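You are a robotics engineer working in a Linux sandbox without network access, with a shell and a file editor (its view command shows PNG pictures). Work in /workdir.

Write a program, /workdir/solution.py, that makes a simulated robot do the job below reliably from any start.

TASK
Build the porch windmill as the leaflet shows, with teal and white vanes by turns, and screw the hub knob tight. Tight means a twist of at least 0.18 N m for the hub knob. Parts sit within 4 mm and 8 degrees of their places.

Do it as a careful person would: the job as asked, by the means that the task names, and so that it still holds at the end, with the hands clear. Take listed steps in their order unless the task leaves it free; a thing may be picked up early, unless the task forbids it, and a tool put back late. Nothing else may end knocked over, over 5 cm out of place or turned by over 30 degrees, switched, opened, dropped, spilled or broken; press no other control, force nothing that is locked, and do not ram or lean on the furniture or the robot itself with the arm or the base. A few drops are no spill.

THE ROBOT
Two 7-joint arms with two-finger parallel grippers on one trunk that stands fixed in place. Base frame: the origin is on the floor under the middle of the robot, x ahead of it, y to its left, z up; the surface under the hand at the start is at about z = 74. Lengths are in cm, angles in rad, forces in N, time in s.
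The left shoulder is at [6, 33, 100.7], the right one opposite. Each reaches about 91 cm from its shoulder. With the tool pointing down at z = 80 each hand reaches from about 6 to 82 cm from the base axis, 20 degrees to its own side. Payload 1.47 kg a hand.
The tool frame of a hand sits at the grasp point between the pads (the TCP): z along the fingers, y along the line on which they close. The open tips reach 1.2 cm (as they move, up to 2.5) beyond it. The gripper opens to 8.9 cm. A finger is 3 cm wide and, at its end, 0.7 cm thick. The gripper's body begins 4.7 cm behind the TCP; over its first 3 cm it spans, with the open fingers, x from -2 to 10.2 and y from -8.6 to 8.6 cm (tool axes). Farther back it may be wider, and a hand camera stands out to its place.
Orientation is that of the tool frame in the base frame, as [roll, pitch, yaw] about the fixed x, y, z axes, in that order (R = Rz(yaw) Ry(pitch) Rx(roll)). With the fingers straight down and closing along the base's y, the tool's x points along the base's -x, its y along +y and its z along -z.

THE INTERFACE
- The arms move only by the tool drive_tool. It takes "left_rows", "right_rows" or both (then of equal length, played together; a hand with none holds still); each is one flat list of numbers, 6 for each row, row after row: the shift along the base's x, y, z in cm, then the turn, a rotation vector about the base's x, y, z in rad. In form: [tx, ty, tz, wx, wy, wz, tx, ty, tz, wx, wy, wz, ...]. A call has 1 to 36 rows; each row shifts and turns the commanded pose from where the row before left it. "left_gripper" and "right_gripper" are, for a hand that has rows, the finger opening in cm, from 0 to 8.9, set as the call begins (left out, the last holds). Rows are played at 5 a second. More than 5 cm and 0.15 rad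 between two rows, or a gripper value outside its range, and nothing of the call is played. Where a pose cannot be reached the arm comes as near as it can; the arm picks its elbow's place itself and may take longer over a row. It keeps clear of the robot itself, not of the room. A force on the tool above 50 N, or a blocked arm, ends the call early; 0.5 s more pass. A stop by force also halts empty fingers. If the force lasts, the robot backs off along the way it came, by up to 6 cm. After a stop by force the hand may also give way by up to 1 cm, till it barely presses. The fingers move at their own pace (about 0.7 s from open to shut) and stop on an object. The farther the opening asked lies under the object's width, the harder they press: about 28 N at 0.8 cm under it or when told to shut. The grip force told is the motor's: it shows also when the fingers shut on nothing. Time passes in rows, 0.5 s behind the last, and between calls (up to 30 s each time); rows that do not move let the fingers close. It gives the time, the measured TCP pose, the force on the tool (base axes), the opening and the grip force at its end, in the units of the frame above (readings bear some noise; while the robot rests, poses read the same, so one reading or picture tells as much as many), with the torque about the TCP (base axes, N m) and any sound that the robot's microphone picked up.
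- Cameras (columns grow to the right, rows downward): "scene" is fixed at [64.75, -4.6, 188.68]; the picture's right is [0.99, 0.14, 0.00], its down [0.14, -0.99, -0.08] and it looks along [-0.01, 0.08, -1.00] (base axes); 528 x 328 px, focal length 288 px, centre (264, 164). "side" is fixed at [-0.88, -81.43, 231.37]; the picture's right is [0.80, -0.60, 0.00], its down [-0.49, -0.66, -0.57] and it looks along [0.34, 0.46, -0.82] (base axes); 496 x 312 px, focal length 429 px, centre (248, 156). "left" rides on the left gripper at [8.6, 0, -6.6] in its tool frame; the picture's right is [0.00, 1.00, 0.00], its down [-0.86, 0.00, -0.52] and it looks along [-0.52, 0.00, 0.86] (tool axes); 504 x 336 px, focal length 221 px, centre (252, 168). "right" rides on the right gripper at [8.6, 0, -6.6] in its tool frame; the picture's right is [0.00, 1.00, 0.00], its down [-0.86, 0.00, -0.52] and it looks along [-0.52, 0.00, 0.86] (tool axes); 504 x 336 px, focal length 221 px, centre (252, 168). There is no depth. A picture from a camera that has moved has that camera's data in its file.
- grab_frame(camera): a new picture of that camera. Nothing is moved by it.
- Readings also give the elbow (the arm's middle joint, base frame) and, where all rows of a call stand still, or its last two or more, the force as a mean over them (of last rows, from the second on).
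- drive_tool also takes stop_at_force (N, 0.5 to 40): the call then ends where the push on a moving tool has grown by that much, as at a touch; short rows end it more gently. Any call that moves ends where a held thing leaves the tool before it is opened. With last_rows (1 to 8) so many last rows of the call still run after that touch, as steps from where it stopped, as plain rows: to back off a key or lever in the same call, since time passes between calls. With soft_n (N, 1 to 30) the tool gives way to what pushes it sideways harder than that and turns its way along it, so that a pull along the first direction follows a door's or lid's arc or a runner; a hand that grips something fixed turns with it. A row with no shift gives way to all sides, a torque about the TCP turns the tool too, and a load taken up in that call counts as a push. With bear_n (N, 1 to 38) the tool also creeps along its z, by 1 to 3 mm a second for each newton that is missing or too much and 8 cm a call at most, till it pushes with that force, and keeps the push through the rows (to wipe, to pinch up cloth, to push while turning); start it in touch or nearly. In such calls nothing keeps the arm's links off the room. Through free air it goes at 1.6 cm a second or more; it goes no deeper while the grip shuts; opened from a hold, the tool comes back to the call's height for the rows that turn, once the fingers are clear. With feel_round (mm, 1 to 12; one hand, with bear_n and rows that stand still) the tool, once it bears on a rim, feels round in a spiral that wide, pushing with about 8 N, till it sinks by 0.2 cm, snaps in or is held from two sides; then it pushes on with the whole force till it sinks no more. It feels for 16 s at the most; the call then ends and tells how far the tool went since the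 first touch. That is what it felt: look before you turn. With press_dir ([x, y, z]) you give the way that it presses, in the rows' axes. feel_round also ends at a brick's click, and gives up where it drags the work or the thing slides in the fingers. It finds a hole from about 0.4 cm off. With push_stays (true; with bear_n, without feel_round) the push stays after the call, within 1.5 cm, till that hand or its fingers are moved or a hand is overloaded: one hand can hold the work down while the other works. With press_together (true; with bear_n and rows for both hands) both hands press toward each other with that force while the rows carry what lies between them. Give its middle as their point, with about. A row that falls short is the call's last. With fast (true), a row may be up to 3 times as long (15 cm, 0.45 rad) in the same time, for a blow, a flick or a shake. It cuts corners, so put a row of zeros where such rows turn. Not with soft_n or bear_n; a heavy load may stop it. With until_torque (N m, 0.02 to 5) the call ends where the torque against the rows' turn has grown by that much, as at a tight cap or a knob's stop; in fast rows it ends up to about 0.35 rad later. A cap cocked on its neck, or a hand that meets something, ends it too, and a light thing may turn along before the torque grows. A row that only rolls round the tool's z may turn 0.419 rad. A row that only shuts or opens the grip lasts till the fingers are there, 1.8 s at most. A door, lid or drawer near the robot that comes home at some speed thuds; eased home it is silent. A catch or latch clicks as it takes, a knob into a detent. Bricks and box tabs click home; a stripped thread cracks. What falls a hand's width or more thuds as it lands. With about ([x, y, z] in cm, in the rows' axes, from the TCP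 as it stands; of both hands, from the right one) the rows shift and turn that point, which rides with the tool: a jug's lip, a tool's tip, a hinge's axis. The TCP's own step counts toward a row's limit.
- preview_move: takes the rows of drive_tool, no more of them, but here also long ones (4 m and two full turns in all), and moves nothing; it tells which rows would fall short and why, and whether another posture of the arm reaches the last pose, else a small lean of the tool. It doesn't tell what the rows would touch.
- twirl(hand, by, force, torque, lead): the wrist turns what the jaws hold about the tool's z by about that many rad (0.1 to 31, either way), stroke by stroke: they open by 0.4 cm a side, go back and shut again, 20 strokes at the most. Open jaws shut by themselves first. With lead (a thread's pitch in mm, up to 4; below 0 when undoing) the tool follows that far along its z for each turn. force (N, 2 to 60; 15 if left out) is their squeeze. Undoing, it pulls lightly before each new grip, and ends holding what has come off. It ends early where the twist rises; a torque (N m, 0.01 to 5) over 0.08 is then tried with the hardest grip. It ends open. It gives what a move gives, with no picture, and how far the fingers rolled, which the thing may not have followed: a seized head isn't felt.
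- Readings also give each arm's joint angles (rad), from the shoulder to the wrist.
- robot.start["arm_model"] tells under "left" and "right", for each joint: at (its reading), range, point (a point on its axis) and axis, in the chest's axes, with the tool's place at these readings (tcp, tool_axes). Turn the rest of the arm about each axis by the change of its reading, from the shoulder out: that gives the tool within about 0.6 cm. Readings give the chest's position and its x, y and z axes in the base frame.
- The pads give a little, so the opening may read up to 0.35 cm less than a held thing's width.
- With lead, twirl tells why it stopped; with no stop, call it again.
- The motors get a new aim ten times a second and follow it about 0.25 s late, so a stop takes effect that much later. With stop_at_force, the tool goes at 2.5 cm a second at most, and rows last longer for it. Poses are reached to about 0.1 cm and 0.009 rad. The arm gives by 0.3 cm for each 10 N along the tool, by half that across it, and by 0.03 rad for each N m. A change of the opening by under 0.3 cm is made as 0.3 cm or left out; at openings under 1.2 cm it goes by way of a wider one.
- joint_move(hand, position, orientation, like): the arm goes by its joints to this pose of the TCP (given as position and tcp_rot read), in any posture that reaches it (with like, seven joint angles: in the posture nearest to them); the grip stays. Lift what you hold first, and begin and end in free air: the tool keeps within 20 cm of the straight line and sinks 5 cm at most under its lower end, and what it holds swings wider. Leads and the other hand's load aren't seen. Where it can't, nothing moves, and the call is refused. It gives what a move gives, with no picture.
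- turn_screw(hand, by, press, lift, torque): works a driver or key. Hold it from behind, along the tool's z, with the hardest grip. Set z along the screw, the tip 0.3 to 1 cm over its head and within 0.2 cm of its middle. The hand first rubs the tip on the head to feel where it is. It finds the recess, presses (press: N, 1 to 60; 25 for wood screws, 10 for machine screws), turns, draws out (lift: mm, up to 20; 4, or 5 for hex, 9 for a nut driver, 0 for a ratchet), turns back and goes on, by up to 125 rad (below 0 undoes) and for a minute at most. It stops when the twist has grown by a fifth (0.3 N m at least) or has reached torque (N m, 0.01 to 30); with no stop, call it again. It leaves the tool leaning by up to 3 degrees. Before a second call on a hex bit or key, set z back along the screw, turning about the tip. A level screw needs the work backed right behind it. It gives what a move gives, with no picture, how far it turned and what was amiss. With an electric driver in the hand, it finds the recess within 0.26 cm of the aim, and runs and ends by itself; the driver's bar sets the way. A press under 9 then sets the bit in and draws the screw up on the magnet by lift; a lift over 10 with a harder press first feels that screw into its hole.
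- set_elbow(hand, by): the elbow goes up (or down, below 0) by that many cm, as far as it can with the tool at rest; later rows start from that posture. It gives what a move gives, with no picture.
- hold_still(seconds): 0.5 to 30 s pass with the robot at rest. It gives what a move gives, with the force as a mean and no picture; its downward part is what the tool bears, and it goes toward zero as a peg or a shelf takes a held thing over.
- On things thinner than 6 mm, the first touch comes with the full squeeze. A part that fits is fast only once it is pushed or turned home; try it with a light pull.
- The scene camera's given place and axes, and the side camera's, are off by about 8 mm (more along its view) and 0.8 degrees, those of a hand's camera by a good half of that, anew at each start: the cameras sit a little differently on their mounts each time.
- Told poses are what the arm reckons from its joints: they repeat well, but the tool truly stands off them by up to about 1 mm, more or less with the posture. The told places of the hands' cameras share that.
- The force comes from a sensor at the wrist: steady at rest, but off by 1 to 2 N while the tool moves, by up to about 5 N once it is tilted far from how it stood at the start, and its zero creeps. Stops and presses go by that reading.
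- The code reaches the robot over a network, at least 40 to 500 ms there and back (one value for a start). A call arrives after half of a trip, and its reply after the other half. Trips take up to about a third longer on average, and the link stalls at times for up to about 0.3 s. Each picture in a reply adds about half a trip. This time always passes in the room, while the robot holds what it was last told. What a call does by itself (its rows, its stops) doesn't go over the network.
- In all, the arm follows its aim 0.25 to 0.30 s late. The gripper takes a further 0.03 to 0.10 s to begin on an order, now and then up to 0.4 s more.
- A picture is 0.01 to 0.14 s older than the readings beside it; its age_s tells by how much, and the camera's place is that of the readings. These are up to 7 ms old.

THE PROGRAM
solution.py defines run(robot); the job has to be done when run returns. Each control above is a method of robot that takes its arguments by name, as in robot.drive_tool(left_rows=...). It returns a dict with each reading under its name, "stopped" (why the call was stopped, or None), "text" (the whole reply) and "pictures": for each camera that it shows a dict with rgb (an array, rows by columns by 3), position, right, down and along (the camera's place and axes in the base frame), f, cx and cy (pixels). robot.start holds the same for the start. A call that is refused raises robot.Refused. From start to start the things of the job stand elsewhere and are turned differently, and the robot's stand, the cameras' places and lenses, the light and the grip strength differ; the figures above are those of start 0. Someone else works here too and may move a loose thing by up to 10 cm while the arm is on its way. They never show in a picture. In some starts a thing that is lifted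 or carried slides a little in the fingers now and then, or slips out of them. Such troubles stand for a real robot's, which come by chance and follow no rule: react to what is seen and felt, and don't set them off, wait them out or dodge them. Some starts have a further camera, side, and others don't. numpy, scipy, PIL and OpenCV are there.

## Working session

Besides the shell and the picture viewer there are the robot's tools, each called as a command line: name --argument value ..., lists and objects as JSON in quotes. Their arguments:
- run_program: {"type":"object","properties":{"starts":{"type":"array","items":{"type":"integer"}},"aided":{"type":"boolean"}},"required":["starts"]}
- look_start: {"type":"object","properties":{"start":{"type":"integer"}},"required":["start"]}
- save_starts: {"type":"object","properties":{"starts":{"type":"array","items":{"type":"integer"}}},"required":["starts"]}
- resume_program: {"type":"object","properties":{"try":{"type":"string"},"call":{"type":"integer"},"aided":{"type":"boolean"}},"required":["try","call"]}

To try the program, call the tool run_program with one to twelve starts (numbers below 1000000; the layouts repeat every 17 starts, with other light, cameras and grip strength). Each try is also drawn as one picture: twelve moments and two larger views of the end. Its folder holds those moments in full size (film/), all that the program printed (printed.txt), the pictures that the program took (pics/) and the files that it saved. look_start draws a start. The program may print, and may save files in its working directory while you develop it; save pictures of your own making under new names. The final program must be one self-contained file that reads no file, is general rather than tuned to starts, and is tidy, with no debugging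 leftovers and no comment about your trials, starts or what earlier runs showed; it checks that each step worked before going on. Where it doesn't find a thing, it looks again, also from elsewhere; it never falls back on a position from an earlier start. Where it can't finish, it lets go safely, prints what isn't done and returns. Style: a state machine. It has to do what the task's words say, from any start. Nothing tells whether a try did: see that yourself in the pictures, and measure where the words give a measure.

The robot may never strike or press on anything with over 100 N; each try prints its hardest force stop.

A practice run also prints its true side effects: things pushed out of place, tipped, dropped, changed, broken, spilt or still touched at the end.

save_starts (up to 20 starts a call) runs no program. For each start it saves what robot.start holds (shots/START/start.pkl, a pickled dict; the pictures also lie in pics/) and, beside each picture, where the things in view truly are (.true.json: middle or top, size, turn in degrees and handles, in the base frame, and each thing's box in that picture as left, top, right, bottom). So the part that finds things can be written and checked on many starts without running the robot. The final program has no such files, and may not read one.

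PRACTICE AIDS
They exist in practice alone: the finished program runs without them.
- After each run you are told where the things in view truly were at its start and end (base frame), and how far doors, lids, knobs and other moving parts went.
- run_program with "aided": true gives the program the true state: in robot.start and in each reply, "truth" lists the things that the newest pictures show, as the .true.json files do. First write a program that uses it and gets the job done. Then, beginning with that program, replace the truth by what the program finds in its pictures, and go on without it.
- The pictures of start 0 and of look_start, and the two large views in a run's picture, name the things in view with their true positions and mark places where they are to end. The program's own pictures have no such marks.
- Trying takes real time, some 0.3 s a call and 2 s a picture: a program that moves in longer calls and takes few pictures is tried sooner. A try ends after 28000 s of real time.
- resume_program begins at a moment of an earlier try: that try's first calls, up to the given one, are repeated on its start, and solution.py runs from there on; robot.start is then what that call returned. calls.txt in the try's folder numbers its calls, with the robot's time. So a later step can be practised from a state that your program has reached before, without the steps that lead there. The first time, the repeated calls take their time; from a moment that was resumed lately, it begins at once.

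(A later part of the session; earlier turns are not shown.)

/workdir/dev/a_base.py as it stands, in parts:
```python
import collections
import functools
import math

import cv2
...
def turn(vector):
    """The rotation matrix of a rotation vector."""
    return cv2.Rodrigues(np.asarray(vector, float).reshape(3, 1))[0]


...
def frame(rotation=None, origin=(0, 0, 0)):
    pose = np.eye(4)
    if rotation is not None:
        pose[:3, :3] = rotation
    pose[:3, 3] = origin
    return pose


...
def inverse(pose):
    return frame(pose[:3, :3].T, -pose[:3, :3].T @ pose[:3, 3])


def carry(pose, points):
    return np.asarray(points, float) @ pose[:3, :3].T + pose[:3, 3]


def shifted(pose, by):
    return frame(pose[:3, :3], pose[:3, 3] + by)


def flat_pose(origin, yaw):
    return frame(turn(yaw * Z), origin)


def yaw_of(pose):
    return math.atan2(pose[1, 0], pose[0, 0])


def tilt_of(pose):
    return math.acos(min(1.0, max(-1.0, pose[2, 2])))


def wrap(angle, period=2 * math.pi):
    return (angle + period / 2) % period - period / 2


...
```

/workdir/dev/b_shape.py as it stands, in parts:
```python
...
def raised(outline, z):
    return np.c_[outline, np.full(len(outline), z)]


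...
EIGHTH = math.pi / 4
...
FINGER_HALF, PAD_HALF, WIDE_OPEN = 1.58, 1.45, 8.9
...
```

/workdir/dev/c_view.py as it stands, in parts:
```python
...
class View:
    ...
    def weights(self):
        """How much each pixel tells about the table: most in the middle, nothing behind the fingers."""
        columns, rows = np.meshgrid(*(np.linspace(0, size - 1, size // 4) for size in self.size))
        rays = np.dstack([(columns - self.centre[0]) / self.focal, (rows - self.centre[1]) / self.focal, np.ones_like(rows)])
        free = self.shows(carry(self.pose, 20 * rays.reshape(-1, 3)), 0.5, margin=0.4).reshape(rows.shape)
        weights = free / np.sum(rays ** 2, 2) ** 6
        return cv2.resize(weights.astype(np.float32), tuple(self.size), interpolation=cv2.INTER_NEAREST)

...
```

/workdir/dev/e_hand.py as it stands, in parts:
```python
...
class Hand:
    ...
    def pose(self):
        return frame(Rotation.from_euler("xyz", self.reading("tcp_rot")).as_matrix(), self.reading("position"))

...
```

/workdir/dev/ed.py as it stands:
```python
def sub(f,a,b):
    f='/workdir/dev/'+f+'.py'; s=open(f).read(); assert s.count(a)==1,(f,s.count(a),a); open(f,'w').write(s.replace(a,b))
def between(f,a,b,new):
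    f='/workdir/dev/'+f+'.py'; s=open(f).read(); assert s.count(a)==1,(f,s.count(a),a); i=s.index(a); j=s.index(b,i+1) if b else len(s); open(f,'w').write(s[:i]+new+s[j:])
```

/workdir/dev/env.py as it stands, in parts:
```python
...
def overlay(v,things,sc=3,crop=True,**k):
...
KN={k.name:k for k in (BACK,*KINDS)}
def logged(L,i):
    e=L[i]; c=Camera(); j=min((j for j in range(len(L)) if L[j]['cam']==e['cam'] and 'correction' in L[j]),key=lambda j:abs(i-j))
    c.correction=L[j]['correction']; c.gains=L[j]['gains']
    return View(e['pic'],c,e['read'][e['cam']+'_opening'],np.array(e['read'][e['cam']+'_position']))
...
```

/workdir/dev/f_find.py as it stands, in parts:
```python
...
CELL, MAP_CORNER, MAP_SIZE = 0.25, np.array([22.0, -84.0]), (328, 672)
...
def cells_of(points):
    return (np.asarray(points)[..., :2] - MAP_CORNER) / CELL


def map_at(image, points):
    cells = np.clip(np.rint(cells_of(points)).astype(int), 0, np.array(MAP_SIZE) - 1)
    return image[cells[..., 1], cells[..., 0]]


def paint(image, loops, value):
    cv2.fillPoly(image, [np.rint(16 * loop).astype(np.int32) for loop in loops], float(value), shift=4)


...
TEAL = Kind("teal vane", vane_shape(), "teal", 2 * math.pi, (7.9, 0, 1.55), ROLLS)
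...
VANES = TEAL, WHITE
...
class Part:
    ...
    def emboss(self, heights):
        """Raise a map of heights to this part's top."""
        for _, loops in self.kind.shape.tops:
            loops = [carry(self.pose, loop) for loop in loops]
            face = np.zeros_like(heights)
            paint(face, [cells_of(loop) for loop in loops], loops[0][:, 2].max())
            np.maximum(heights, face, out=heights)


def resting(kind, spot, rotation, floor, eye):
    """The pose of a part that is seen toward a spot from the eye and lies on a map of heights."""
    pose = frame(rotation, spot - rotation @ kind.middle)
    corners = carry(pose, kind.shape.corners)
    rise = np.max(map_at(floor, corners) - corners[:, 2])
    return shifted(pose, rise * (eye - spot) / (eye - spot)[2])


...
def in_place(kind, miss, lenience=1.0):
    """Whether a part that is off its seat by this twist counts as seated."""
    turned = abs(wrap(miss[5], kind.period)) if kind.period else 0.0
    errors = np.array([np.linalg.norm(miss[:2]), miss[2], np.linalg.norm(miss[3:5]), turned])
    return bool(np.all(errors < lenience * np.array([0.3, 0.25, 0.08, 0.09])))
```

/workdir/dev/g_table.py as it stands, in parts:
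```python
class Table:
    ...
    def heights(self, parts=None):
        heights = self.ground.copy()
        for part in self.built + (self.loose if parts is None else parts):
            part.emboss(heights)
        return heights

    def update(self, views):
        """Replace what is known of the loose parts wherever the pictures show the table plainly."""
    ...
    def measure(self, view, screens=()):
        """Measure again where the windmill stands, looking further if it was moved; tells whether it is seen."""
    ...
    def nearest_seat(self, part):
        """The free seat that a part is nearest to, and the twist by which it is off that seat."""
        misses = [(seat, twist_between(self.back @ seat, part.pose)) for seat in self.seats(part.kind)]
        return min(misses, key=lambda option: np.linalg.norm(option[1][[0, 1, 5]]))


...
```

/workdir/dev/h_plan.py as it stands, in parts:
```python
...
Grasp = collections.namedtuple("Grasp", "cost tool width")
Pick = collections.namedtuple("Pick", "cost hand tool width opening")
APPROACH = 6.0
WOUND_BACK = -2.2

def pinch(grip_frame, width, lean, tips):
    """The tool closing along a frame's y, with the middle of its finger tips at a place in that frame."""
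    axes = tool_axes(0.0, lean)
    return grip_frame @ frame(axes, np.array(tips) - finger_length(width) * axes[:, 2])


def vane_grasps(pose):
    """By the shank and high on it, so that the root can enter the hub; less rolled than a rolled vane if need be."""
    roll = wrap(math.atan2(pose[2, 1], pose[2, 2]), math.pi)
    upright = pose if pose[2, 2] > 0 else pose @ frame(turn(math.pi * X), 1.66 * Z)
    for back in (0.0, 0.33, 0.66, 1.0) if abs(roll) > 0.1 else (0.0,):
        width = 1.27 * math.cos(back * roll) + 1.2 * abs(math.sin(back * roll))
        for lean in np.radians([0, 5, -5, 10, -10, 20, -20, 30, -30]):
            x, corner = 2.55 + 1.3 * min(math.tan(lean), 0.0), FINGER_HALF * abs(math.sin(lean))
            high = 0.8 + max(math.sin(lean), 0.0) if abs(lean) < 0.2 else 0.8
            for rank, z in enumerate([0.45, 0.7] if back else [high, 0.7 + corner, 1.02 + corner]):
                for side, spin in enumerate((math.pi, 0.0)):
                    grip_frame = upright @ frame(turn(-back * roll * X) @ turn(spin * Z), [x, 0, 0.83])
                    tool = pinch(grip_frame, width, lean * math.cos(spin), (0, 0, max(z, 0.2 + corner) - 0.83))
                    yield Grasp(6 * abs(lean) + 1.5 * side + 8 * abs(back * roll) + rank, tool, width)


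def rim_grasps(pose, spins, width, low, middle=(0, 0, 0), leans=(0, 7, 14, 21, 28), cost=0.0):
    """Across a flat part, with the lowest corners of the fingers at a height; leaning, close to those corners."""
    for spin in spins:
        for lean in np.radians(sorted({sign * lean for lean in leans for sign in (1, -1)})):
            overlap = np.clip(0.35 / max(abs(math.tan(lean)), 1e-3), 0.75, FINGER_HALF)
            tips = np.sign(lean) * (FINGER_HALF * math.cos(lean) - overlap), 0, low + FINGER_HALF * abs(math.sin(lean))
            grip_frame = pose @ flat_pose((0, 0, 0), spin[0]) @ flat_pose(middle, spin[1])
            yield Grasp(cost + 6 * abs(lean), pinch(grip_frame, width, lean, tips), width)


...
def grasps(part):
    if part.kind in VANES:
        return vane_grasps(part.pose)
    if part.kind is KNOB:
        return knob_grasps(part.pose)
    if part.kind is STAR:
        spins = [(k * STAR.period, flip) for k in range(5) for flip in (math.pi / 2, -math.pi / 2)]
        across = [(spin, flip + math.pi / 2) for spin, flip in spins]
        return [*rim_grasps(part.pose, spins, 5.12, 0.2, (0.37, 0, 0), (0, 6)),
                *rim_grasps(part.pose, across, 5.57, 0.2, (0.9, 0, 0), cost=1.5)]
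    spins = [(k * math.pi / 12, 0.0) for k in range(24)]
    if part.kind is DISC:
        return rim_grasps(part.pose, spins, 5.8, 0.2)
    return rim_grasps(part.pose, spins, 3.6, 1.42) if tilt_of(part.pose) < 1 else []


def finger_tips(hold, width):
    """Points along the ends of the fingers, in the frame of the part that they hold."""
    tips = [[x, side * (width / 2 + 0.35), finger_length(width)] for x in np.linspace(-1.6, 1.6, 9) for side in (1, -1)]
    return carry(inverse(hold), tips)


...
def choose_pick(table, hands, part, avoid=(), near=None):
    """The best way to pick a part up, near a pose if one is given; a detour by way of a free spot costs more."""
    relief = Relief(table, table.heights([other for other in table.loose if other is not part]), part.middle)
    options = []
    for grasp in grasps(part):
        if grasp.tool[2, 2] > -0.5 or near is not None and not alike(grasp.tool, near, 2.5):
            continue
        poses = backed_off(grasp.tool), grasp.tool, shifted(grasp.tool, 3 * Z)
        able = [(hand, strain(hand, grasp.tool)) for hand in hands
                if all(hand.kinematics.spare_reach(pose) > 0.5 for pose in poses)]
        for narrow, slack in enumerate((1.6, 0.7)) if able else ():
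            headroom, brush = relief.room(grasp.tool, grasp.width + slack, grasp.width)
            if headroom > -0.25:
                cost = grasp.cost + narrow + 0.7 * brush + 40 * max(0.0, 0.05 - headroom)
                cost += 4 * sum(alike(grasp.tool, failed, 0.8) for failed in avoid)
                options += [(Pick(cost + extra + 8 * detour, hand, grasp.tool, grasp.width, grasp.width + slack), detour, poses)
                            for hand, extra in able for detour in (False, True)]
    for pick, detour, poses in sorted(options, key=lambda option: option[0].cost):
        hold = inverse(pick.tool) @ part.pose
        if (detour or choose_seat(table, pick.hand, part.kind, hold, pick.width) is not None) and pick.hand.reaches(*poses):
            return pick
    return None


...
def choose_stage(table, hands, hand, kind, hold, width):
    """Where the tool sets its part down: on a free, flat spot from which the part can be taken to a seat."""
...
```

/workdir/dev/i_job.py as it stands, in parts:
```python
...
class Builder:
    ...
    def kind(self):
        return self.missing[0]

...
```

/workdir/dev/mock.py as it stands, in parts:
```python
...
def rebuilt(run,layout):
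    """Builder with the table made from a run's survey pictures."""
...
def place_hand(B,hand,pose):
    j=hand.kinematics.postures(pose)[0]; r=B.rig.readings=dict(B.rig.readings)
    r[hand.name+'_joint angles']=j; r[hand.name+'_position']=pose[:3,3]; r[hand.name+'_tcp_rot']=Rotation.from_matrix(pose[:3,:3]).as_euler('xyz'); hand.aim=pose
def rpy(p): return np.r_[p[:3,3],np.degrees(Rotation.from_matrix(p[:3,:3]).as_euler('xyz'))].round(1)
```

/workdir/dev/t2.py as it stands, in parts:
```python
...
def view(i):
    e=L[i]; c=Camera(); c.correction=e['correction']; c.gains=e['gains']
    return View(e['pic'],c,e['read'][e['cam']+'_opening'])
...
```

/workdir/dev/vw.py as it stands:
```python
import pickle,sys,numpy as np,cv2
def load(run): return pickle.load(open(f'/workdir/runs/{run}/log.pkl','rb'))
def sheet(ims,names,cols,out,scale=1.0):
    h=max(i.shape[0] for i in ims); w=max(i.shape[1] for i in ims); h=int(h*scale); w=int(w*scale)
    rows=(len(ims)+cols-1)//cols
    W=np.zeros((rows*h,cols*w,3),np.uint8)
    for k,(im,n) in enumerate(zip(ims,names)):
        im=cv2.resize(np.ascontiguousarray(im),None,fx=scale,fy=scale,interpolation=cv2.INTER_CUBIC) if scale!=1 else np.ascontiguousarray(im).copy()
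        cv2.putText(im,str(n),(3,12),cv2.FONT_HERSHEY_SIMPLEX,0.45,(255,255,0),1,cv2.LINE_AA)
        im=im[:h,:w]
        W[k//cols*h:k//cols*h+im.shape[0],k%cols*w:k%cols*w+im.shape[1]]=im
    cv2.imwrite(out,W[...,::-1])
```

```bash
cd /workdir && cat dev/x_dev.py dev/x_drop.py dev/env.py dev/mock.py dev/ed.py dev/lg.sh dev/dr.sh dev/t_see.py dev/t_a.py; nproc; free -g
```

```text
import pickle, os, time, traceback
np.set_printoptions(precision=2, suppress=True, linewidth=250)
DEV = dict(out=None, n=0, log=[], spy=None)
TRUE_NAMES = {'teal vane': 'windmill vane', 'white vane': 'windmill vane', 'hoop': 'spoked hoop', 'disc': 'hub disc', 'star': 'barn star', 'knob': 'hub knob', 'back': 'windmill back'}
def note(*a):
    a = [round(float(x), 2) if isinstance(x, (float, np.floating)) else x for x in a]
    if DEV['out'] is None: DEV['out'] = open('out.txt', 'w')
    print(*a, file=DEV['out']); DEV['out'].flush()
def tw(a, b):
    t = twist_between(a, b); return np.r_[t[:3], np.degrees(t[3:])]
def keep(table):
    DEV['table'] = dict(ground=table.ground.astype(np.float16), clutter=table.clutter.astype(np.float16), bare=table.bare, heights=table.heights().astype(np.float16))
def draw(view, kind, pose):
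    e = DEV['log'][view.index]; e.setdefault('fits', []).append((kind.name, pose)); e['correction'] = view.camera.correction; e['gains'] = view.camera.gains
    note('   #%d' % view.index)
def truth(hand, kind):
    if not DEV['spy'].start.get('truth'): return ''
    T = [t for t in hand.rig.robot.r.grab_frame(camera=hand.name).get('truth') or [] if t['name'] == TRUE_NAMES[kind.name]]
    if not T: return ''
    t = min(T, key=lambda t: np.linalg.norm(np.array(t['centre']) - hand.pose[:3, 3]))
    return 'TRUE', t['centre'], t['yaw'], t['tilt']
_look = Hand.look
def look(self):
    v = _look(self); v.index = len(DEV['log']) - 1; return v
Hand.look = look
class Spy:
    def __init__(s, robot):
        s.r = robot; s.start = robot.start; s.Refused = robot.Refused; s.last = robot.start; s.calls = 0
    def __getattr__(s, control):
        def f(**a):
            rep = getattr(s.r, control)(**a); s.calls += 1
            if control == 'grab_frame':
                DEV['log'].append(dict(name=str(len(DEV['log'])), cam=a['camera'], pic=rep['pictures'][a['camera']], truth=rep.get('truth'), read={k: v for k, v in s.last.items() if k not in ('pictures', 'text', 'truth', 'arm_model')}))
            else:
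                s.last = rep
                extra = [l for l in rep['text'].split('\n') if not any(k in l for k in ('left_', 'right_', 'chest', 'time_s', 'joints allow', 'changed by as much', 'torque grew', 'stops so far'))]
                if extra: note('   !!', rep['time_s'], control, extra)
            return rep
        return f
_run = run
def run(robot):
    DEV['spy'] = Spy(robot); t0 = time.process_time()
    try: _run(DEV['spy'])
    except Exception: note(traceback.format_exc()); raise
    finally:
        note('cpu', time.process_time() - t0)
        pickle.dump(DEV['log'], open('log.pkl', 'wb')); pickle.dump(DEV.get('table'), open('table.pkl', 'wb'))


_travel = Hand.travel
DROP = dict(rng=None, B=None, done=set())
_init = Builder.__init__
def init(self, robot):
    _init(self, robot); DROP['B'] = self; DROP['rng'] = np.random.default_rng(int(abs(robot.start['left_position'][0] * 1000 + robot.start['right_position'][1] * 7000)))
Builder.__init__ = init
def travel(self, goal, grip=None, way=None):
    B = DROP['B']; key = len(B.table.fitted) if B.table else 0
    if way and key not in DROP['done']:
        DROP['done'].add(key)
        left = min(len(way) - 1, int(DROP['rng'].uniform(0, 1) ** 1.3 * 11)); k = len(way) - left
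        self.parked = False
        self.glide(way[0], 2.0); self.follow(way[1:max(k - 1, 1)]); self.follow(way[max(k - 1, 1):k + 1] or [self.aim], min(8.9, self.opening + 1.2))
        note('FORCED DROP', B.kind.name, 'r %.1f z %.1f' % (np.linalg.norm((self.aim - B.table.back)[:2, 3]), self.aim[2, 3] - B.table.level), 'call', DEV['spy'].calls)
        self.grip(0.0)
        raise Setback('forced')
    return _travel(self, goal, grip, way)
Hand.travel = travel
import sys,pickle,glob,time,os
sys.path.insert(0,'/workdir/dev')
for _f in sorted(glob.glob('/workdir/dev/[a-k]_*.py')): exec(compile(open(_f).read(),_f,'exec'))
from vw import *
np.set_printoptions(precision=3,suppress=True,linewidth=200)
def views_of(L,cams=None):
    cams=cams or {'left':Camera(),'right':Camera()}; out=[]
    for e in L:
        if e['cam'] in cams:
            v=View(e['pic'],cams[e['cam']],e['read'][e['cam']+'_opening'],np.array(e['read'][e['cam']+'_position'])); v.name=e['name']; v.hand=e['cam']; out.append(v)
    return out,cams
def truth_of(L):
    T={}
    for e in L:
        for t in e['truth'] or []:
            if not any(k[0]==t['name'] and np.linalg.norm(np.array(k[1])-t['centre'])<1 for k in T): T[(t['name'],tuple(t['centre']))]=t
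    return list(T.values())
def overlay(v,things,sc=3,crop=True,**k):
    im=cv2.resize(np.clip(255*(v.rgb/255)**.7,0,255).astype(np.uint8),None,fx=sc,fy=sc,interpolation=cv2.INTER_CUBIC); U=[]
    for shape,pose in things:
        P,g,o,w=v.edge_offsets(shape,pose,2,**k); uv=v.project(P); U.append(uv)
        for a,b,ww in zip(uv,o,w): cv2.circle(im,tuple(int(x) for x in ((a+.5)*sc-.5)*16),14,(255,255,0) if ww>.2 and abs(b)<.8 else (255,0,255),-1,cv2.LINE_AA,4)
    U=np.concatenate(U)
    if not crop or not len(U): return im
    lo=np.maximum(U.min(0)-12,0).astype(int)*sc; hi=(U.max(0)+12).astype(int)*sc
    return im[lo[1]:hi[1],lo[0]:hi[0]]
KN={k.name:k for k in (BACK,*KINDS)}
def logged(L,i):
    e=L[i]; c=Camera(); j=min((j for j in range(len(L)) if L[j]['cam']==e['cam'] and 'correction' in L[j]),key=lambda j:abs(i-j))
    c.correction=L[j]['correction']; c.gains=L[j]['gains']
    return View(e['pic'],c,e['read'][e['cam']+'_opening'],np.array(e['read'][e['cam']+'_position']))
def crop(v,p,r,sc,things=(),gamma=.5,**k):
    im=cv2.resize(np.clip(255*(v.rgb/255)**gamma,0,255).astype(np.uint8),None,fx=sc,fy=sc,interpolation=cv2.INTER_CUBIC)
    for shape,pose in things:
        P,g,o,w=v.edge_offsets(shape,pose,2,**k)
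        for a,b,ww in zip(v.project(P),o,w): cv2.circle(im,tuple(int(x) for x in ((a+.5)*sc-.5)*16),16,(255,255,0) if ww>.2 and abs(b)<.8 else (255,0,255),-1,cv2.LINE_AA,4)
    u=v.project(p); im=cv2.copyMakeBorder(im,r*sc,r*sc,r*sc,r*sc,cv2.BORDER_CONSTANT); u=(np.clip(u,0,v.size-1)*sc).astype(int)
    return im[u[1]:u[1]+2*r*sc,u[0]:u[0]+2*r*sc]
exec(open('/workdir/dev/env.py').read())
def note(*a): pass
def tw(a,b):
    t=twist_between(a,b); return np.r_[t[:3],np.degrees(t[3:])]
def keep(t): pass
def draw(*a): pass
class Fake:
    def __init__(s,start): s.start=start
def rebuilt(run,layout):
    """Builder with the table made from a run's survey pictures."""
    B=Builder(Fake(pickle.load(open(f'/workdir/shots/{layout}/start.pkl','rb')))); L=load(run); n=2*len(SURVEY_SPOTS)
    V,cams=views_of(L[:n+2],{h.name:h.camera for h in B.hands})
    for h in cams: find_fingers([v for v in V[:n] if v.hand==h])
    _,spot,yaw=next(BACK.sightings(V[:n],75.0,0.2,1))
    back=calibrate(V[:n],BACK.shape,flat_pose([*spot[:2],75.0],wrap(yaw,EIGHTH))); back=calibrate(V,BACK.shape,back)
    B.table=Table(V[:n],flat_pose(back[:3,3],wrap(yaw_of(back),EIGHTH))); B.V=V; B.L=L
    return B
def place_hand(B,hand,pose):
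    j=hand.kinematics.postures(pose)[0]; r=B.rig.readings=dict(B.rig.readings)
    r[hand.name+'_joint angles']=j; r[hand.name+'_position']=pose[:3,3]; r[hand.name+'_tcp_rot']=Rotation.from_matrix(pose[:3,:3]).as_euler('xyz'); hand.aim=pose
def rpy(p): return np.r_[p[:3,3],np.degrees(Rotation.from_matrix(p[:3,:3]).as_euler('xyz'))].round(1)
def sub(f,a,b):
    f='/workdir/dev/'+f+'.py'; s=open(f).read(); assert s.count(a)==1,(f,s.count(a),a); open(f,'w').write(s.replace(a,b))
def between(f,a,b,new):
    f='/workdir/dev/'+f+'.py'; s=open(f).read(); assert s.count(a)==1,(f,s.count(a),a); i=s.index(a); j=s.index(b,i+1) if b else len(s); open(f,'w').write(s[:i]+new+s[j:])
#!/bin/bash
# dev/lg.sh RUN : the unusual events of each start
for d in /workdir/runs/$1_start*; do echo "--- $(basename $d)"; grep -E '!!|SETBACK|LOST|== (stage|search|press|shift|ease|give_up)|staged|not there|slide|bad width|^tighten|^check|way None|^pull|Traceback' $d/out.txt | cut -c1-${2:-150}; grep '^lowered' $d/out.txt | grep -vE '\] 0 ' | cut -c1-200; done
#!/bin/bash
# dev/dr.sh RUN : what followed each drop
for d in /workdir/runs/$1_start*; do echo "--- $(basename $d)"; grep -vE 'SETBACK forced|^LOST' $d/out.txt | awk '
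/FORCED DROP|left the tool/ {printf "\n%s | ", substr($0,1,52); on=1; next}
on && /^== (search|stage|shift|press|ease|give_up)/ {printf "%s ", $2}
on && /^(teal|white|hoop|disc|star|knob).*moved/ {m=$0; sub(/.*match /,"",m); sub(/tilt /,"t",m); printf "(%s) ", m}
on && /^(not there|bad width|slide|SETBACK|Traceback)/ {printf "%s ", $1}
on && /^down stopped/ {printf "blocked "}
on && /^seated/ {printf "SEATED "; on=0}
END {print ""}'; done
exec(open('/workdir/dev/env.py').read())
L=load(sys.argv[1]); ims=[]
for i in eval(sys.argv[2]):
    v=logged(L,i); ims.append(overlay(v,[(KN[k].shape,p) for k,p in L[i].get('fits',[])[-1:]],int(sys.argv[4]) if len(sys.argv)>4 else 2,crop=False) if L[i].get('fits') else cv2.resize(v.rgb.astype(np.uint8),None,fx=2,fy=2))
sheet(ims,[str(i) for i in eval(sys.argv[2])],int(sys.argv[3]),'/workdir/tmp/a.png',1.0)
exec(open('/workdir/dev/mock.py').read())
for run,lay in [a.split(':') for a in sys.argv[1:]]:
    B=rebuilt(run,int(lay)); T=B.table; B.rig.height=T.level+15.6; print(run)
    for part in sorted(T.loose,key=lambda p:KINDS.index(p.kind)):
        t=time.time(); p=choose_pick(T,B.hands,part); dt=time.time()-t
        if p is None: print('  ',part.kind.name,part.middle.round(0),'NONE'); continue
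        hold=inverse(p.tool)@part.pose; place_hand(B,p.hand,shifted(p.tool,3*Z)); seat=choose_seat(T,p.hand,part.kind,hold,p.width)
        T.loose.remove(part)
        goal=T.back@hovering(part.kind,seat)@inverse(hold) if seat is not None else shifted(choose_stage(T,B.hands,p.hand,part.kind,hold,p.width),4*Z)
        way=low_way(T,p.hand,goal,carry(hold,part.kind.shape.edges[::8,0])); T.loose.append(part)
        print('  ',part.kind.name,part.middle.round(0),p.hand.name,'%.1f'%p.cost,'roll %.1f'%p.hand.roll,'lean %.0f'%np.degrees(np.arccos(-p.tool[2,2])),'' if seat is not None else 'stage %s'%goal[:2,3].round(0),'' if way else 'NO WAY','%.1fs'%dt)
2
               total        used        free      shared  buff/cache   available
Mem:               3           0           3           0           0           3
Swap:              0           0           0
```

```bash
cd /workdir && cat dev/x8.py | cut -c1-220; echo; awk '/FORCED DROP.*call 355/{on=1} on{print; n++} n>34{exit}' runs/026_start61/out.txt | cut -c1-190; echo ======; awk '/FORCED DROP.*call 395/{on=1} on{print; n++} n>30{exit}' runs/026_start65/out.txt | cut -c1-190
```

```text
def _run(robot):
    B = Builder(robot); hand = B.hands[0]
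    note(hand.pose[:3, 3], hand.reading('joint angles'), B.hands[1].pose[:3, 3], B.hands[1].reading('elbow'))
    def P(x, y, z, r, p, w): return frame(Rotation.from_euler('xyz', np.radians([r, p, w])).as_matrix(), [x, y, z])
    home = hand.pose
    for g in [P(43.9, -15.3, 90.4, 180, 30, -120), P(43.9, -15.3, 90.4, 180, 30, -60), P(40, -15.3, 90.4, 180, 30, 180), P(43, 20, 90.4, 180, 30, -120), P(43, 20, 90.4, 180, 30, 0), P(43, 20, 90.4, 180, 30, 60), P(43, 20
        try:
            s = hand.swing(g, g); note('ok', s, g[:3, 3], hand.reading('joint angles'), hand.kinematics.postures(g))
            hand.swing(home, home)
        except Setback as e:
            note(e, g[:3, 3], yaw_of(g), hand.kinematics.postures(g))
            try:
                via = P(52, 25, 93, 180, 0, 0); hand.swing(via, via); hand.swing(g, g); note('  via ok'); hand.swing(via, via); hand.swing(home, home)
            except Setback as e:
                note('  via', e); hand.swing(home, home)

FORCED DROP white vane r 5.1 z 12.3 call 355
SETBACK forced
== recover 534.8
LOST [59.58  8.28 90.29]
== review 546.6
back [ 0.   -0.01 -0.    0.    0.    0.01] 0.89
review [0.87 0.69 0.81 0.8  0.94]
== select 551.4
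== inspect 551.4
white vane [55.27  1.84 77.39] moved [-0.03 -0.05  0.04] match 0.85 tilt 1.18
   #87
== approach 556.5
== select 556.5
== inspect 556.5
white vane [55.27  1.83 77.36] moved [-0.   -0.01 -0.02] match 0.84 tilt 2.23
   #88
== approach 562.0
== select 562.0
== inspect 562.0
white vane [55.29  1.85 77.47] moved [0.02 0.02 0.1 ] match 0.85 tilt 0.46
   #89
== approach 567.1
== select 567.1
== inspect 567.1
white vane [55.29  1.83 77.41] moved [-0.   -0.02 -0.05] match 0.85 tilt 1.27
   #90
== approach 572.6
== select 572.6
== inspect 572.6
white vane [55.29  1.84 77.43] moved [-0.    0.01  0.01] match 0.85 tilt 0.96
   #91
== approach 578.1
== select 578.1
== inspect 578.1
white vane [55.29  1.83 77.34] moved [ 0.01 -0.01 -0.08] match 0.84 tilt 2.46
======
FORCED DROP white vane r 3.2 z 12.3 call 395
SETBACK forced
== recover 590.5
LOST [67.14  9.65 90.2 ]
== review 595.6
back [ 0.01  0.02  0.04  0.    0.   -0.05] 0.89
review [0.81 0.89 0.85 0.78 0.93]
== select 599.2
== inspect 599.2
white vane [72.04 12.41 77.31] moved [ 0.02 -0.01  0.03] match 0.81 tilt 39.61
   #92
== approach 603.8
== select 603.8
== inspect 603.8
white vane [72.04 12.41 77.32] moved [0.01 0.   0.01] match 0.78 tilt 39.63
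   #93
== approach 608.5
== select 608.5
== inspect 608.5
white vane [72.04 12.42 77.33] moved [-0.01  0.    0.01] match 0.77 tilt 39.61
   #94
== approach 613.3
== select 613.3
== inspect 613.3
white vane [72.03 12.42 77.34] moved [-0.    0.    0.01] match 0.83 tilt 39.99
   #95
== approach 617.8
== select 617.8
== inspect 617.8
white vane [72.03 12.42 77.34] moved [-0.01  0.    0.  ] match 0.82 tilt 39.8
   #96
```

```bash
cd /workdir && cat > dev/t_c.py <<'EOF'
exec(open('/workdir/dev/env.py').read())
ims=[];names=[]
for a in sys.argv[1:]:
    run,i=a.split(':'); L=load(run); v=logged(L,int(i)); f=L[int(i)].get('fits',[])[-1:]
    ims.append(overlay(v,[(KN[k].shape,p) for k,p in f],2,crop=False) if f else cv2.resize(np.clip(255*(v.rgb/255)**.7,0,255).astype(np.uint8),None,fx=2,fy=2)); names.append(a)
sheet(ims,names,2,'/workdir/tmp/a.png',0.8)
EOF
grep -A12 'FORCED DROP hoop.*call 764' runs/026_start63/out.txt | cut -c1-150; grep -A10 'call 470' runs/026_start60/out.txt | cut -c1-150;  python3 dev/t_c.py 026_start61:87 026_start65:92
```

```text
FORCED DROP hoop r 4.5 z 13.2 call 764
SETBACK forced
== recover 1146.7
LOST [63.28 -3.17 91.09]
== review 1151.6
back [ 0.01 -0.01 -0.01  0.    0.    0.2 ] 0.71
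review [0.37 0.6  0.76 0.83 0.51 0.92 0.74 0.82]
== select 1163.1
== search 1163.1
== select 1306.7
== search 1306.7
== select 1409.7
== search 1409.7
FORCED DROP white vane r 11.8 z 12.3 call 470
SETBACK forced
== recover 774.0
LOST [52.44 -8.07 90.18]
== review 779.0
back [ 0.    0.01  0.03  0.    0.   -0.15] 0.91
review [0.89 0.87 0.81 0.82 0.86 0.94]
== select 791.3
== inspect 791.3
white vane [65.   19.61 74.92] moved [-0.05 -1.14 -0.74] match 0.79 tilt 162.15
   #109
```

View /workdir/tmp/a.png

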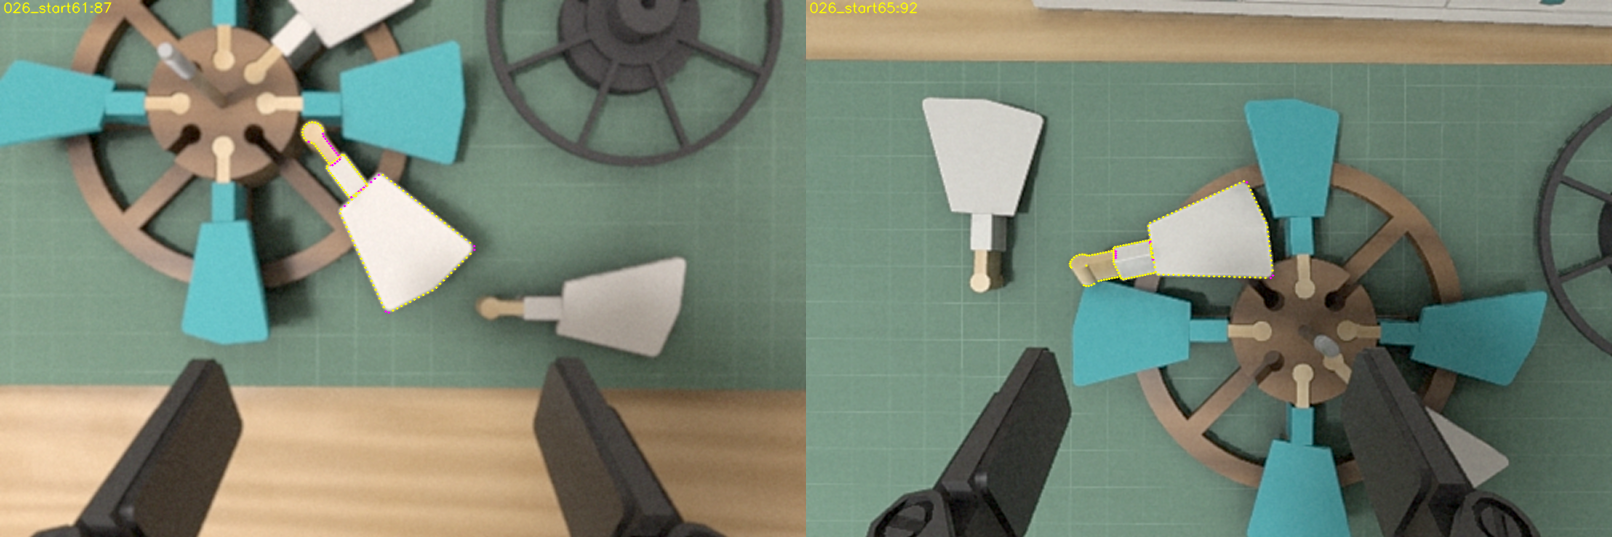

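```bash
cd /workdir && cp -r dev /tmp/dev_ctx6
python3 - <<'EOF'
exec(open('/workdir/dev/ed.py').read())
between('f_find', '''        """Raise a map of heights to this part's top."""''', '\n\ndef resting', '''        """Raise a map of heights to this part's top faces and edges."""
        for _, loops in self.kind.shape.tops:
            loops = [carry(self.pose, loop) for loop in loops]
            face = np.zeros(heights.shape, np.uint8)
            paint(face, [cells_of(loop) for loop in loops], 1)
            rows, columns = np.nonzero(face.view(bool))
            plane = np.linalg.lstsq(raised(cells_of(loops[0]), 1.0), loops[0][:, 2], rcond=None)[0]
            tops = np.minimum(plane[0] * columns + plane[1] * rows + plane[2], loops[0][:, 2].max())
            heights[rows, columns] = np.maximum(heights[rows, columns], tops)
        edges = carry(self.pose, self.kind.shape.edges[:, 0])
        np.maximum.at(heights, map_index(edges), edges[:, 2])
''')
between('f_find', 'def map_at(image, points):', '\n\ndef paint', '''def map_index(points):
    cells = np.clip(np.rint(cells_of(points)).astype(int), 0, np.array(MAP_SIZE) - 1)
    return cells[..., 1], cells[..., 0]


def map_at(image, points):
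    return image[map_index(points)]
''')
between('h_plan', 'def vane_grasps(pose):', '\n\ndef rim_grasps', '''def shank_grasps(pose):
    """High on a vane's shank, so that its root can enter the hub; less rolled than a rolled vane if need be.

    A vane that lies on its face is best taken leaning far over its root, to be stood on its tip and tipped over.
    """
    roll, face_down = wrap(math.atan2(pose[2, 1], pose[2, 2]), math.pi), pose[2, 2] < 0
    upright = pose @ frame(turn(math.pi * X), 1.66 * Z) if face_down else pose
    for back in (0.0, 0.33, 0.66, 1.0) if abs(roll) > 0.1 else (0.0,):
        width = 1.27 * math.cos(back * roll) + 1.2 * abs(math.sin(back * roll))
        shank, cost = upright @ frame(turn(-back * roll * X), 0.83 * Z), 8 * abs(back * roll)
        for rank, z in enumerate((0.6, 0.9, 1.2) if face_down else ()):
            yield Grasp(cost + rank, pinch(shank @ flat_pose((4.0, 0, 0), math.pi), width, -0.96, (0, 0, z)), width)
        for lean in np.radians([0, 5, -5, 10, -10, 20, -20, 30, -30]):
            x, corner = 2.55 + 1.3 * min(math.tan(lean), 0.0), FINGER_HALF * abs(math.sin(lean))
            high = 0.8 + max(math.sin(lean), 0.0) if abs(lean) < 0.2 else 0.8
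            for rank, z in enumerate([0.45, 0.7] if back else [high, 0.7 + corner, 1.02 + corner]):
                for side, spin in enumerate((math.pi, 0.0)):
                    tips = 0, 0, max(z, 0.2 + corner) - 0.83
                    tool = pinch(shank @ flat_pose((x, 0, 0), spin), width, lean * math.cos(spin), tips)
                    yield Grasp(cost + rank + 6 * abs(lean) + 1.5 * side + DETOUR * face_down, tool, width)


def freeing_grasps(pose):
    """Across a vane anywhere along it, which serves only to get it out of a tight place."""
    for x, swing, roll, spin in itertools.product((-0.6, 0.8, 2.3, 5.8, 7.8, 9.8, 11.6), (0, 0.25, -0.25),
                                                  (0, 0.3, -0.3), (0, math.pi)):
        grip_frame = frame(turn((yaw_of(pose) + swing + spin) * Z) @ turn(roll * X), carry(pose, (x, 0, 0.83)))
        points = carry(inverse(grip_frame) @ pose, TEAL.shape.edges[:, 0])
        _, y, z = points[np.abs(points[:, 0]) < PAD_HALF].T
        top = min(z[np.abs(y - side) < 0.15].max() for side in (y.min(), y.max()))
        tool = pinch(grip_frame, np.ptp(y), 0.0, (0, (y.min() + y.max()) / 2, top - 0.5))
        yield Grasp(DETOUR + 6 + 4 * abs(swing) + 2 * abs(roll), tool, np.ptp(y))
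''')
sub('h_plan', 'APPROACH = 6.0\n', 'APPROACH, DETOUR = 6.0, 8.0\n')
sub('h_plan', 'return vane_grasps(part.pose)', 'return [*shank_grasps(part.pose), *freeing_grasps(part.pose)]')
sub('h_plan', '8 * detour', 'DETOUR * detour')
sub('a_base', 'import functools\n', 'import functools\nimport itertools\n')
EOF
cat > dev/t_d.py <<'EOF'
exec(open('/workdir/dev/mock.py').read())
def state_at(run,layout,i):
    """Builder with the fitted parts known at picture i, and that picture's last fit as the part."""
    B=rebuilt(run,layout); T=B.table; B.rig.height=T.level+15.6; L=B.L; v=logged(L,i)
    import re
    txt=open(f'/workdir/runs/{run}/out.txt').read()
    for m in re.finditer(r'^seated.*\n   #(\d+)',txt,re.M):
        j=int(m.group(1))
        if j<i:
            k,p=L[j]['fits'][-1]; k=KN[k]
            if k in VANES: T.back=flat_pose([*(carry(p,(-2.6,0,0))[:2]),T.level],yaw_of(T.back)+wrap(yaw_of(p)-yaw_of(T.back),EIGHTH))
            seat,miss=T.nearest_seat(Part(k,p))
            if in_place(k,miss,2): T.fitted.append(Part(k,seat))
    T.measure(v); T.loose=[]; T.update([v]); B.v=v
    return B
if __name__=='__main__' and len(sys.argv)>1 and ':' in sys.argv[1]:
  for a in sys.argv[1:]:
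    run,lay,i=a.split(':'); B=state_at(run,int(lay),int(i)); T=B.table
    k,p=B.L[int(i)]['fits'][-1]; part=min(T.loose,key=lambda q:np.linalg.norm(q.middle-carry(p,KN[k].middle)))
    t=time.time(); p=choose_pick(T,B.hands,part); print(a,len(T.fitted),part.kind.name,rpy(part.pose),'%.1fs'%(time.time()-t))
    if p is None: print('  NONE'); continue
    hold=inverse(p.tool)@part.pose
    print('  ',p.hand.name,'%.1f'%p.cost,'w %.1f %.1f'%(p.width,p.opening),'tool',rpy(p.tool),'tips in part',finger_tips(hold,p.width)[[0,1,-2,-1]].round(1).tolist())
    place_hand(B,p.hand,shifted(p.tool,3*Z)); T.loose.remove(part); t=time.time()
    s=choose_stage(T,B.hands,p.hand,part.kind,hold,p.width)
    print('   stage',None if s is None else (rpy(s),'part',rpy(s@hold),'tilt %.0f'%np.degrees(tilt_of(s@hold))),'%.1fs'%(time.time()-t))
EOF
grep -A14 'call 228' runs/026_start63/out.txt | grep -A1 moved | cut -c1-120; python3 dev/t_d.py 026_start61:10:87 026_start65:14:92 026_start60:9:109
```

```text
teal vane [36.35 17.58 74.29] moved [-0.12 -0.01 -0.17] match 0.81 tilt 163.5
   #57
026_start61:10:87 5 white vane [  61.5    6.8   75.9   -1.5    0.7 -142.1] 0.2s
   left 1.8 w 1.3 2.9 tool [  59.4    5.    79.2  178.4   10.7 -142.4] tips in part [[0.7, -1.0, 1.1], [0.7, 1.0, 1.1], [3.9, -1.0, 0.5], [3.9, 1.0, 0.5]]
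   stage (array([  58.6,   -6. ,   78.2, -180. ,   10. , -180. ]), 'part', array([  61.4,   -6. ,   74.9,    0. ,   -0. , -180. ]), 'tilt 0') 0.2s
026_start65:14:92 5 white vane [ 69.4  20.   76.3 -39.9   1.3 -78.1] 0.1s
   left 14.2 w 1.7 3.3 tool [ 70.8  18.5  79.2 165.7 -18.1 -73.3] tips in part [[1.0, -0.8, -0.3], [1.0, 1.3, 0.8], [4.1, -1.3, 0.7], [4.1, 0.9, 1.8]]
   stage (array([  44.5,   17.8,   77.5, -155.8,  -15.8, -153.4]), 'part', array([  46.5,   18.1,   74.6,   -3.1,    2.5, -145.3]), 'tilt 4') 0.2s
026_start60:9:109 6 white vane [ 57.5  17.2  76.5 162.1   0.4  21. ] 0.3s
   left 11.0 w 1.5 3.1 tool [ 59.3  17.9  78.  169.6 -54.1  29.6] tips in part [[3.1, 1.0, 1.5], [3.1, -1.2, 1.0], [4.9, 1.5, -1.1], [4.9, -0.6, -1.6]]
   stage (array([ 34.7,  18.4,  82.2, 159. ,  54.6, 109.1]), 'part', array([ 34.6,  17.4,  84.5,  18.3,  65.5, -25.7]), 'tilt 67') 0.2s
```

```bash
cd /workdir && cat > tmp/q.py <<'EOF'
exec(open('/workdir/dev/mock.py').read())
ims=[]
for run,lay in (('026_start60',9),('026_start63',12)):
    B=rebuilt(run,lay); T=B.table
    rgb=0;w=0
    plane = np.array([[CELL, 0, MAP_CORNER[0]], [0, CELL, MAP_CORNER[1]], [0, 0, 74.0], [0, 0, 1]])
    for view in B.V[:8]:
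        lens = np.array([[view.focal, 0, view.centre[0], 0], [0, view.focal, view.centre[1], 0], [0, 0, 1, 0]])
        l=cv2.warpPerspective(np.dstack([view.rgb*view.weights[...,None],view.weights]), lens @ inverse(view.pose) @ plane, MAP_SIZE, flags=cv2.INTER_LINEAR | cv2.WARP_INVERSE_MAP); rgb=rgb+l
    im=(rgb[...,:3]/(rgb[...,3:]+1e-12)).clip(0,255).astype(np.uint8)
    c,_=cv2.findContours(T.bare.astype(np.uint8),cv2.RETR_LIST,cv2.CHAIN_APPROX_NONE); im=np.ascontiguousarray(im); cv2.drawContours(im,c,-1,(255,0,0),1)
    for x in range(30,100,10): cv2.putText(im,str(x),(int((x-22)*4),12),0,.35,(255,255,0)); cv2.line(im,(int((x-22)*4),0),(int((x-22)*4),20),(255,255,0))
    ims.append(im)
    ims.append(np.array(pickle.load(open(f'/workdir/shots/{lay}/start.pkl','rb'))['pictures']['scene']['rgb'])[...,:3].astype(np.uint8).copy())
sheet(ims,['a','b','c','d'],4,'/workdir/tmp/a.png',0.85)
EOF
python3 tmp/q.py
```

```text
(no output)
```

View /workdir/tmp/a.png

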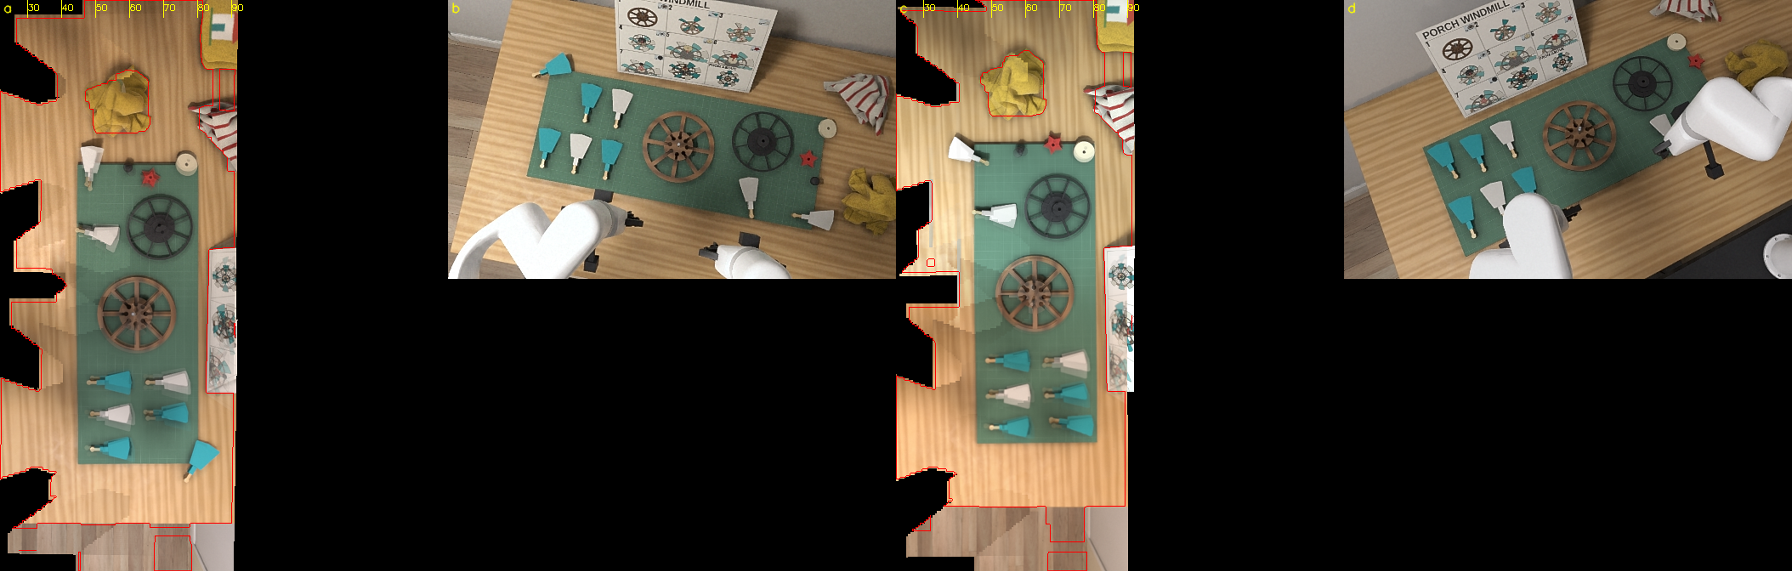

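```bash
cd /workdir && cat > tmp/q.py <<'EOF'
exec(open('/workdir/dev/env.py').read())
ims=[]
for lay in range(17):
    S=pickle.load(open(f'/workdir/shots/{lay}/start.pkl','rb')); p=S['pictures']['scene']
    P=frame(np.array([p['right'],p['down'],p['along']]).T,p['position'])
    plane = np.array([[0,-.6,110],[-.6,0,90],[0,0,74.0],[0,0,1]])
    lens = np.array([[p['f'], 0, p['cx'], 0], [0, p['f'], p['cy'], 0], [0, 0, 1, 0]])
    ims.append(cv2.warpPerspective(np.array(p['rgb'])[...,:3].astype(np.uint8), lens @ np.linalg.inv(P) @ plane, (300,170), flags=cv2.INTER_LINEAR | cv2.WARP_INVERSE_MAP))
sheet(ims,[str(i) for i in range(17)],5,'/workdir/tmp/a.png',1.0)
EOF
python3 tmp/q.py
```

```text
(no output)
```

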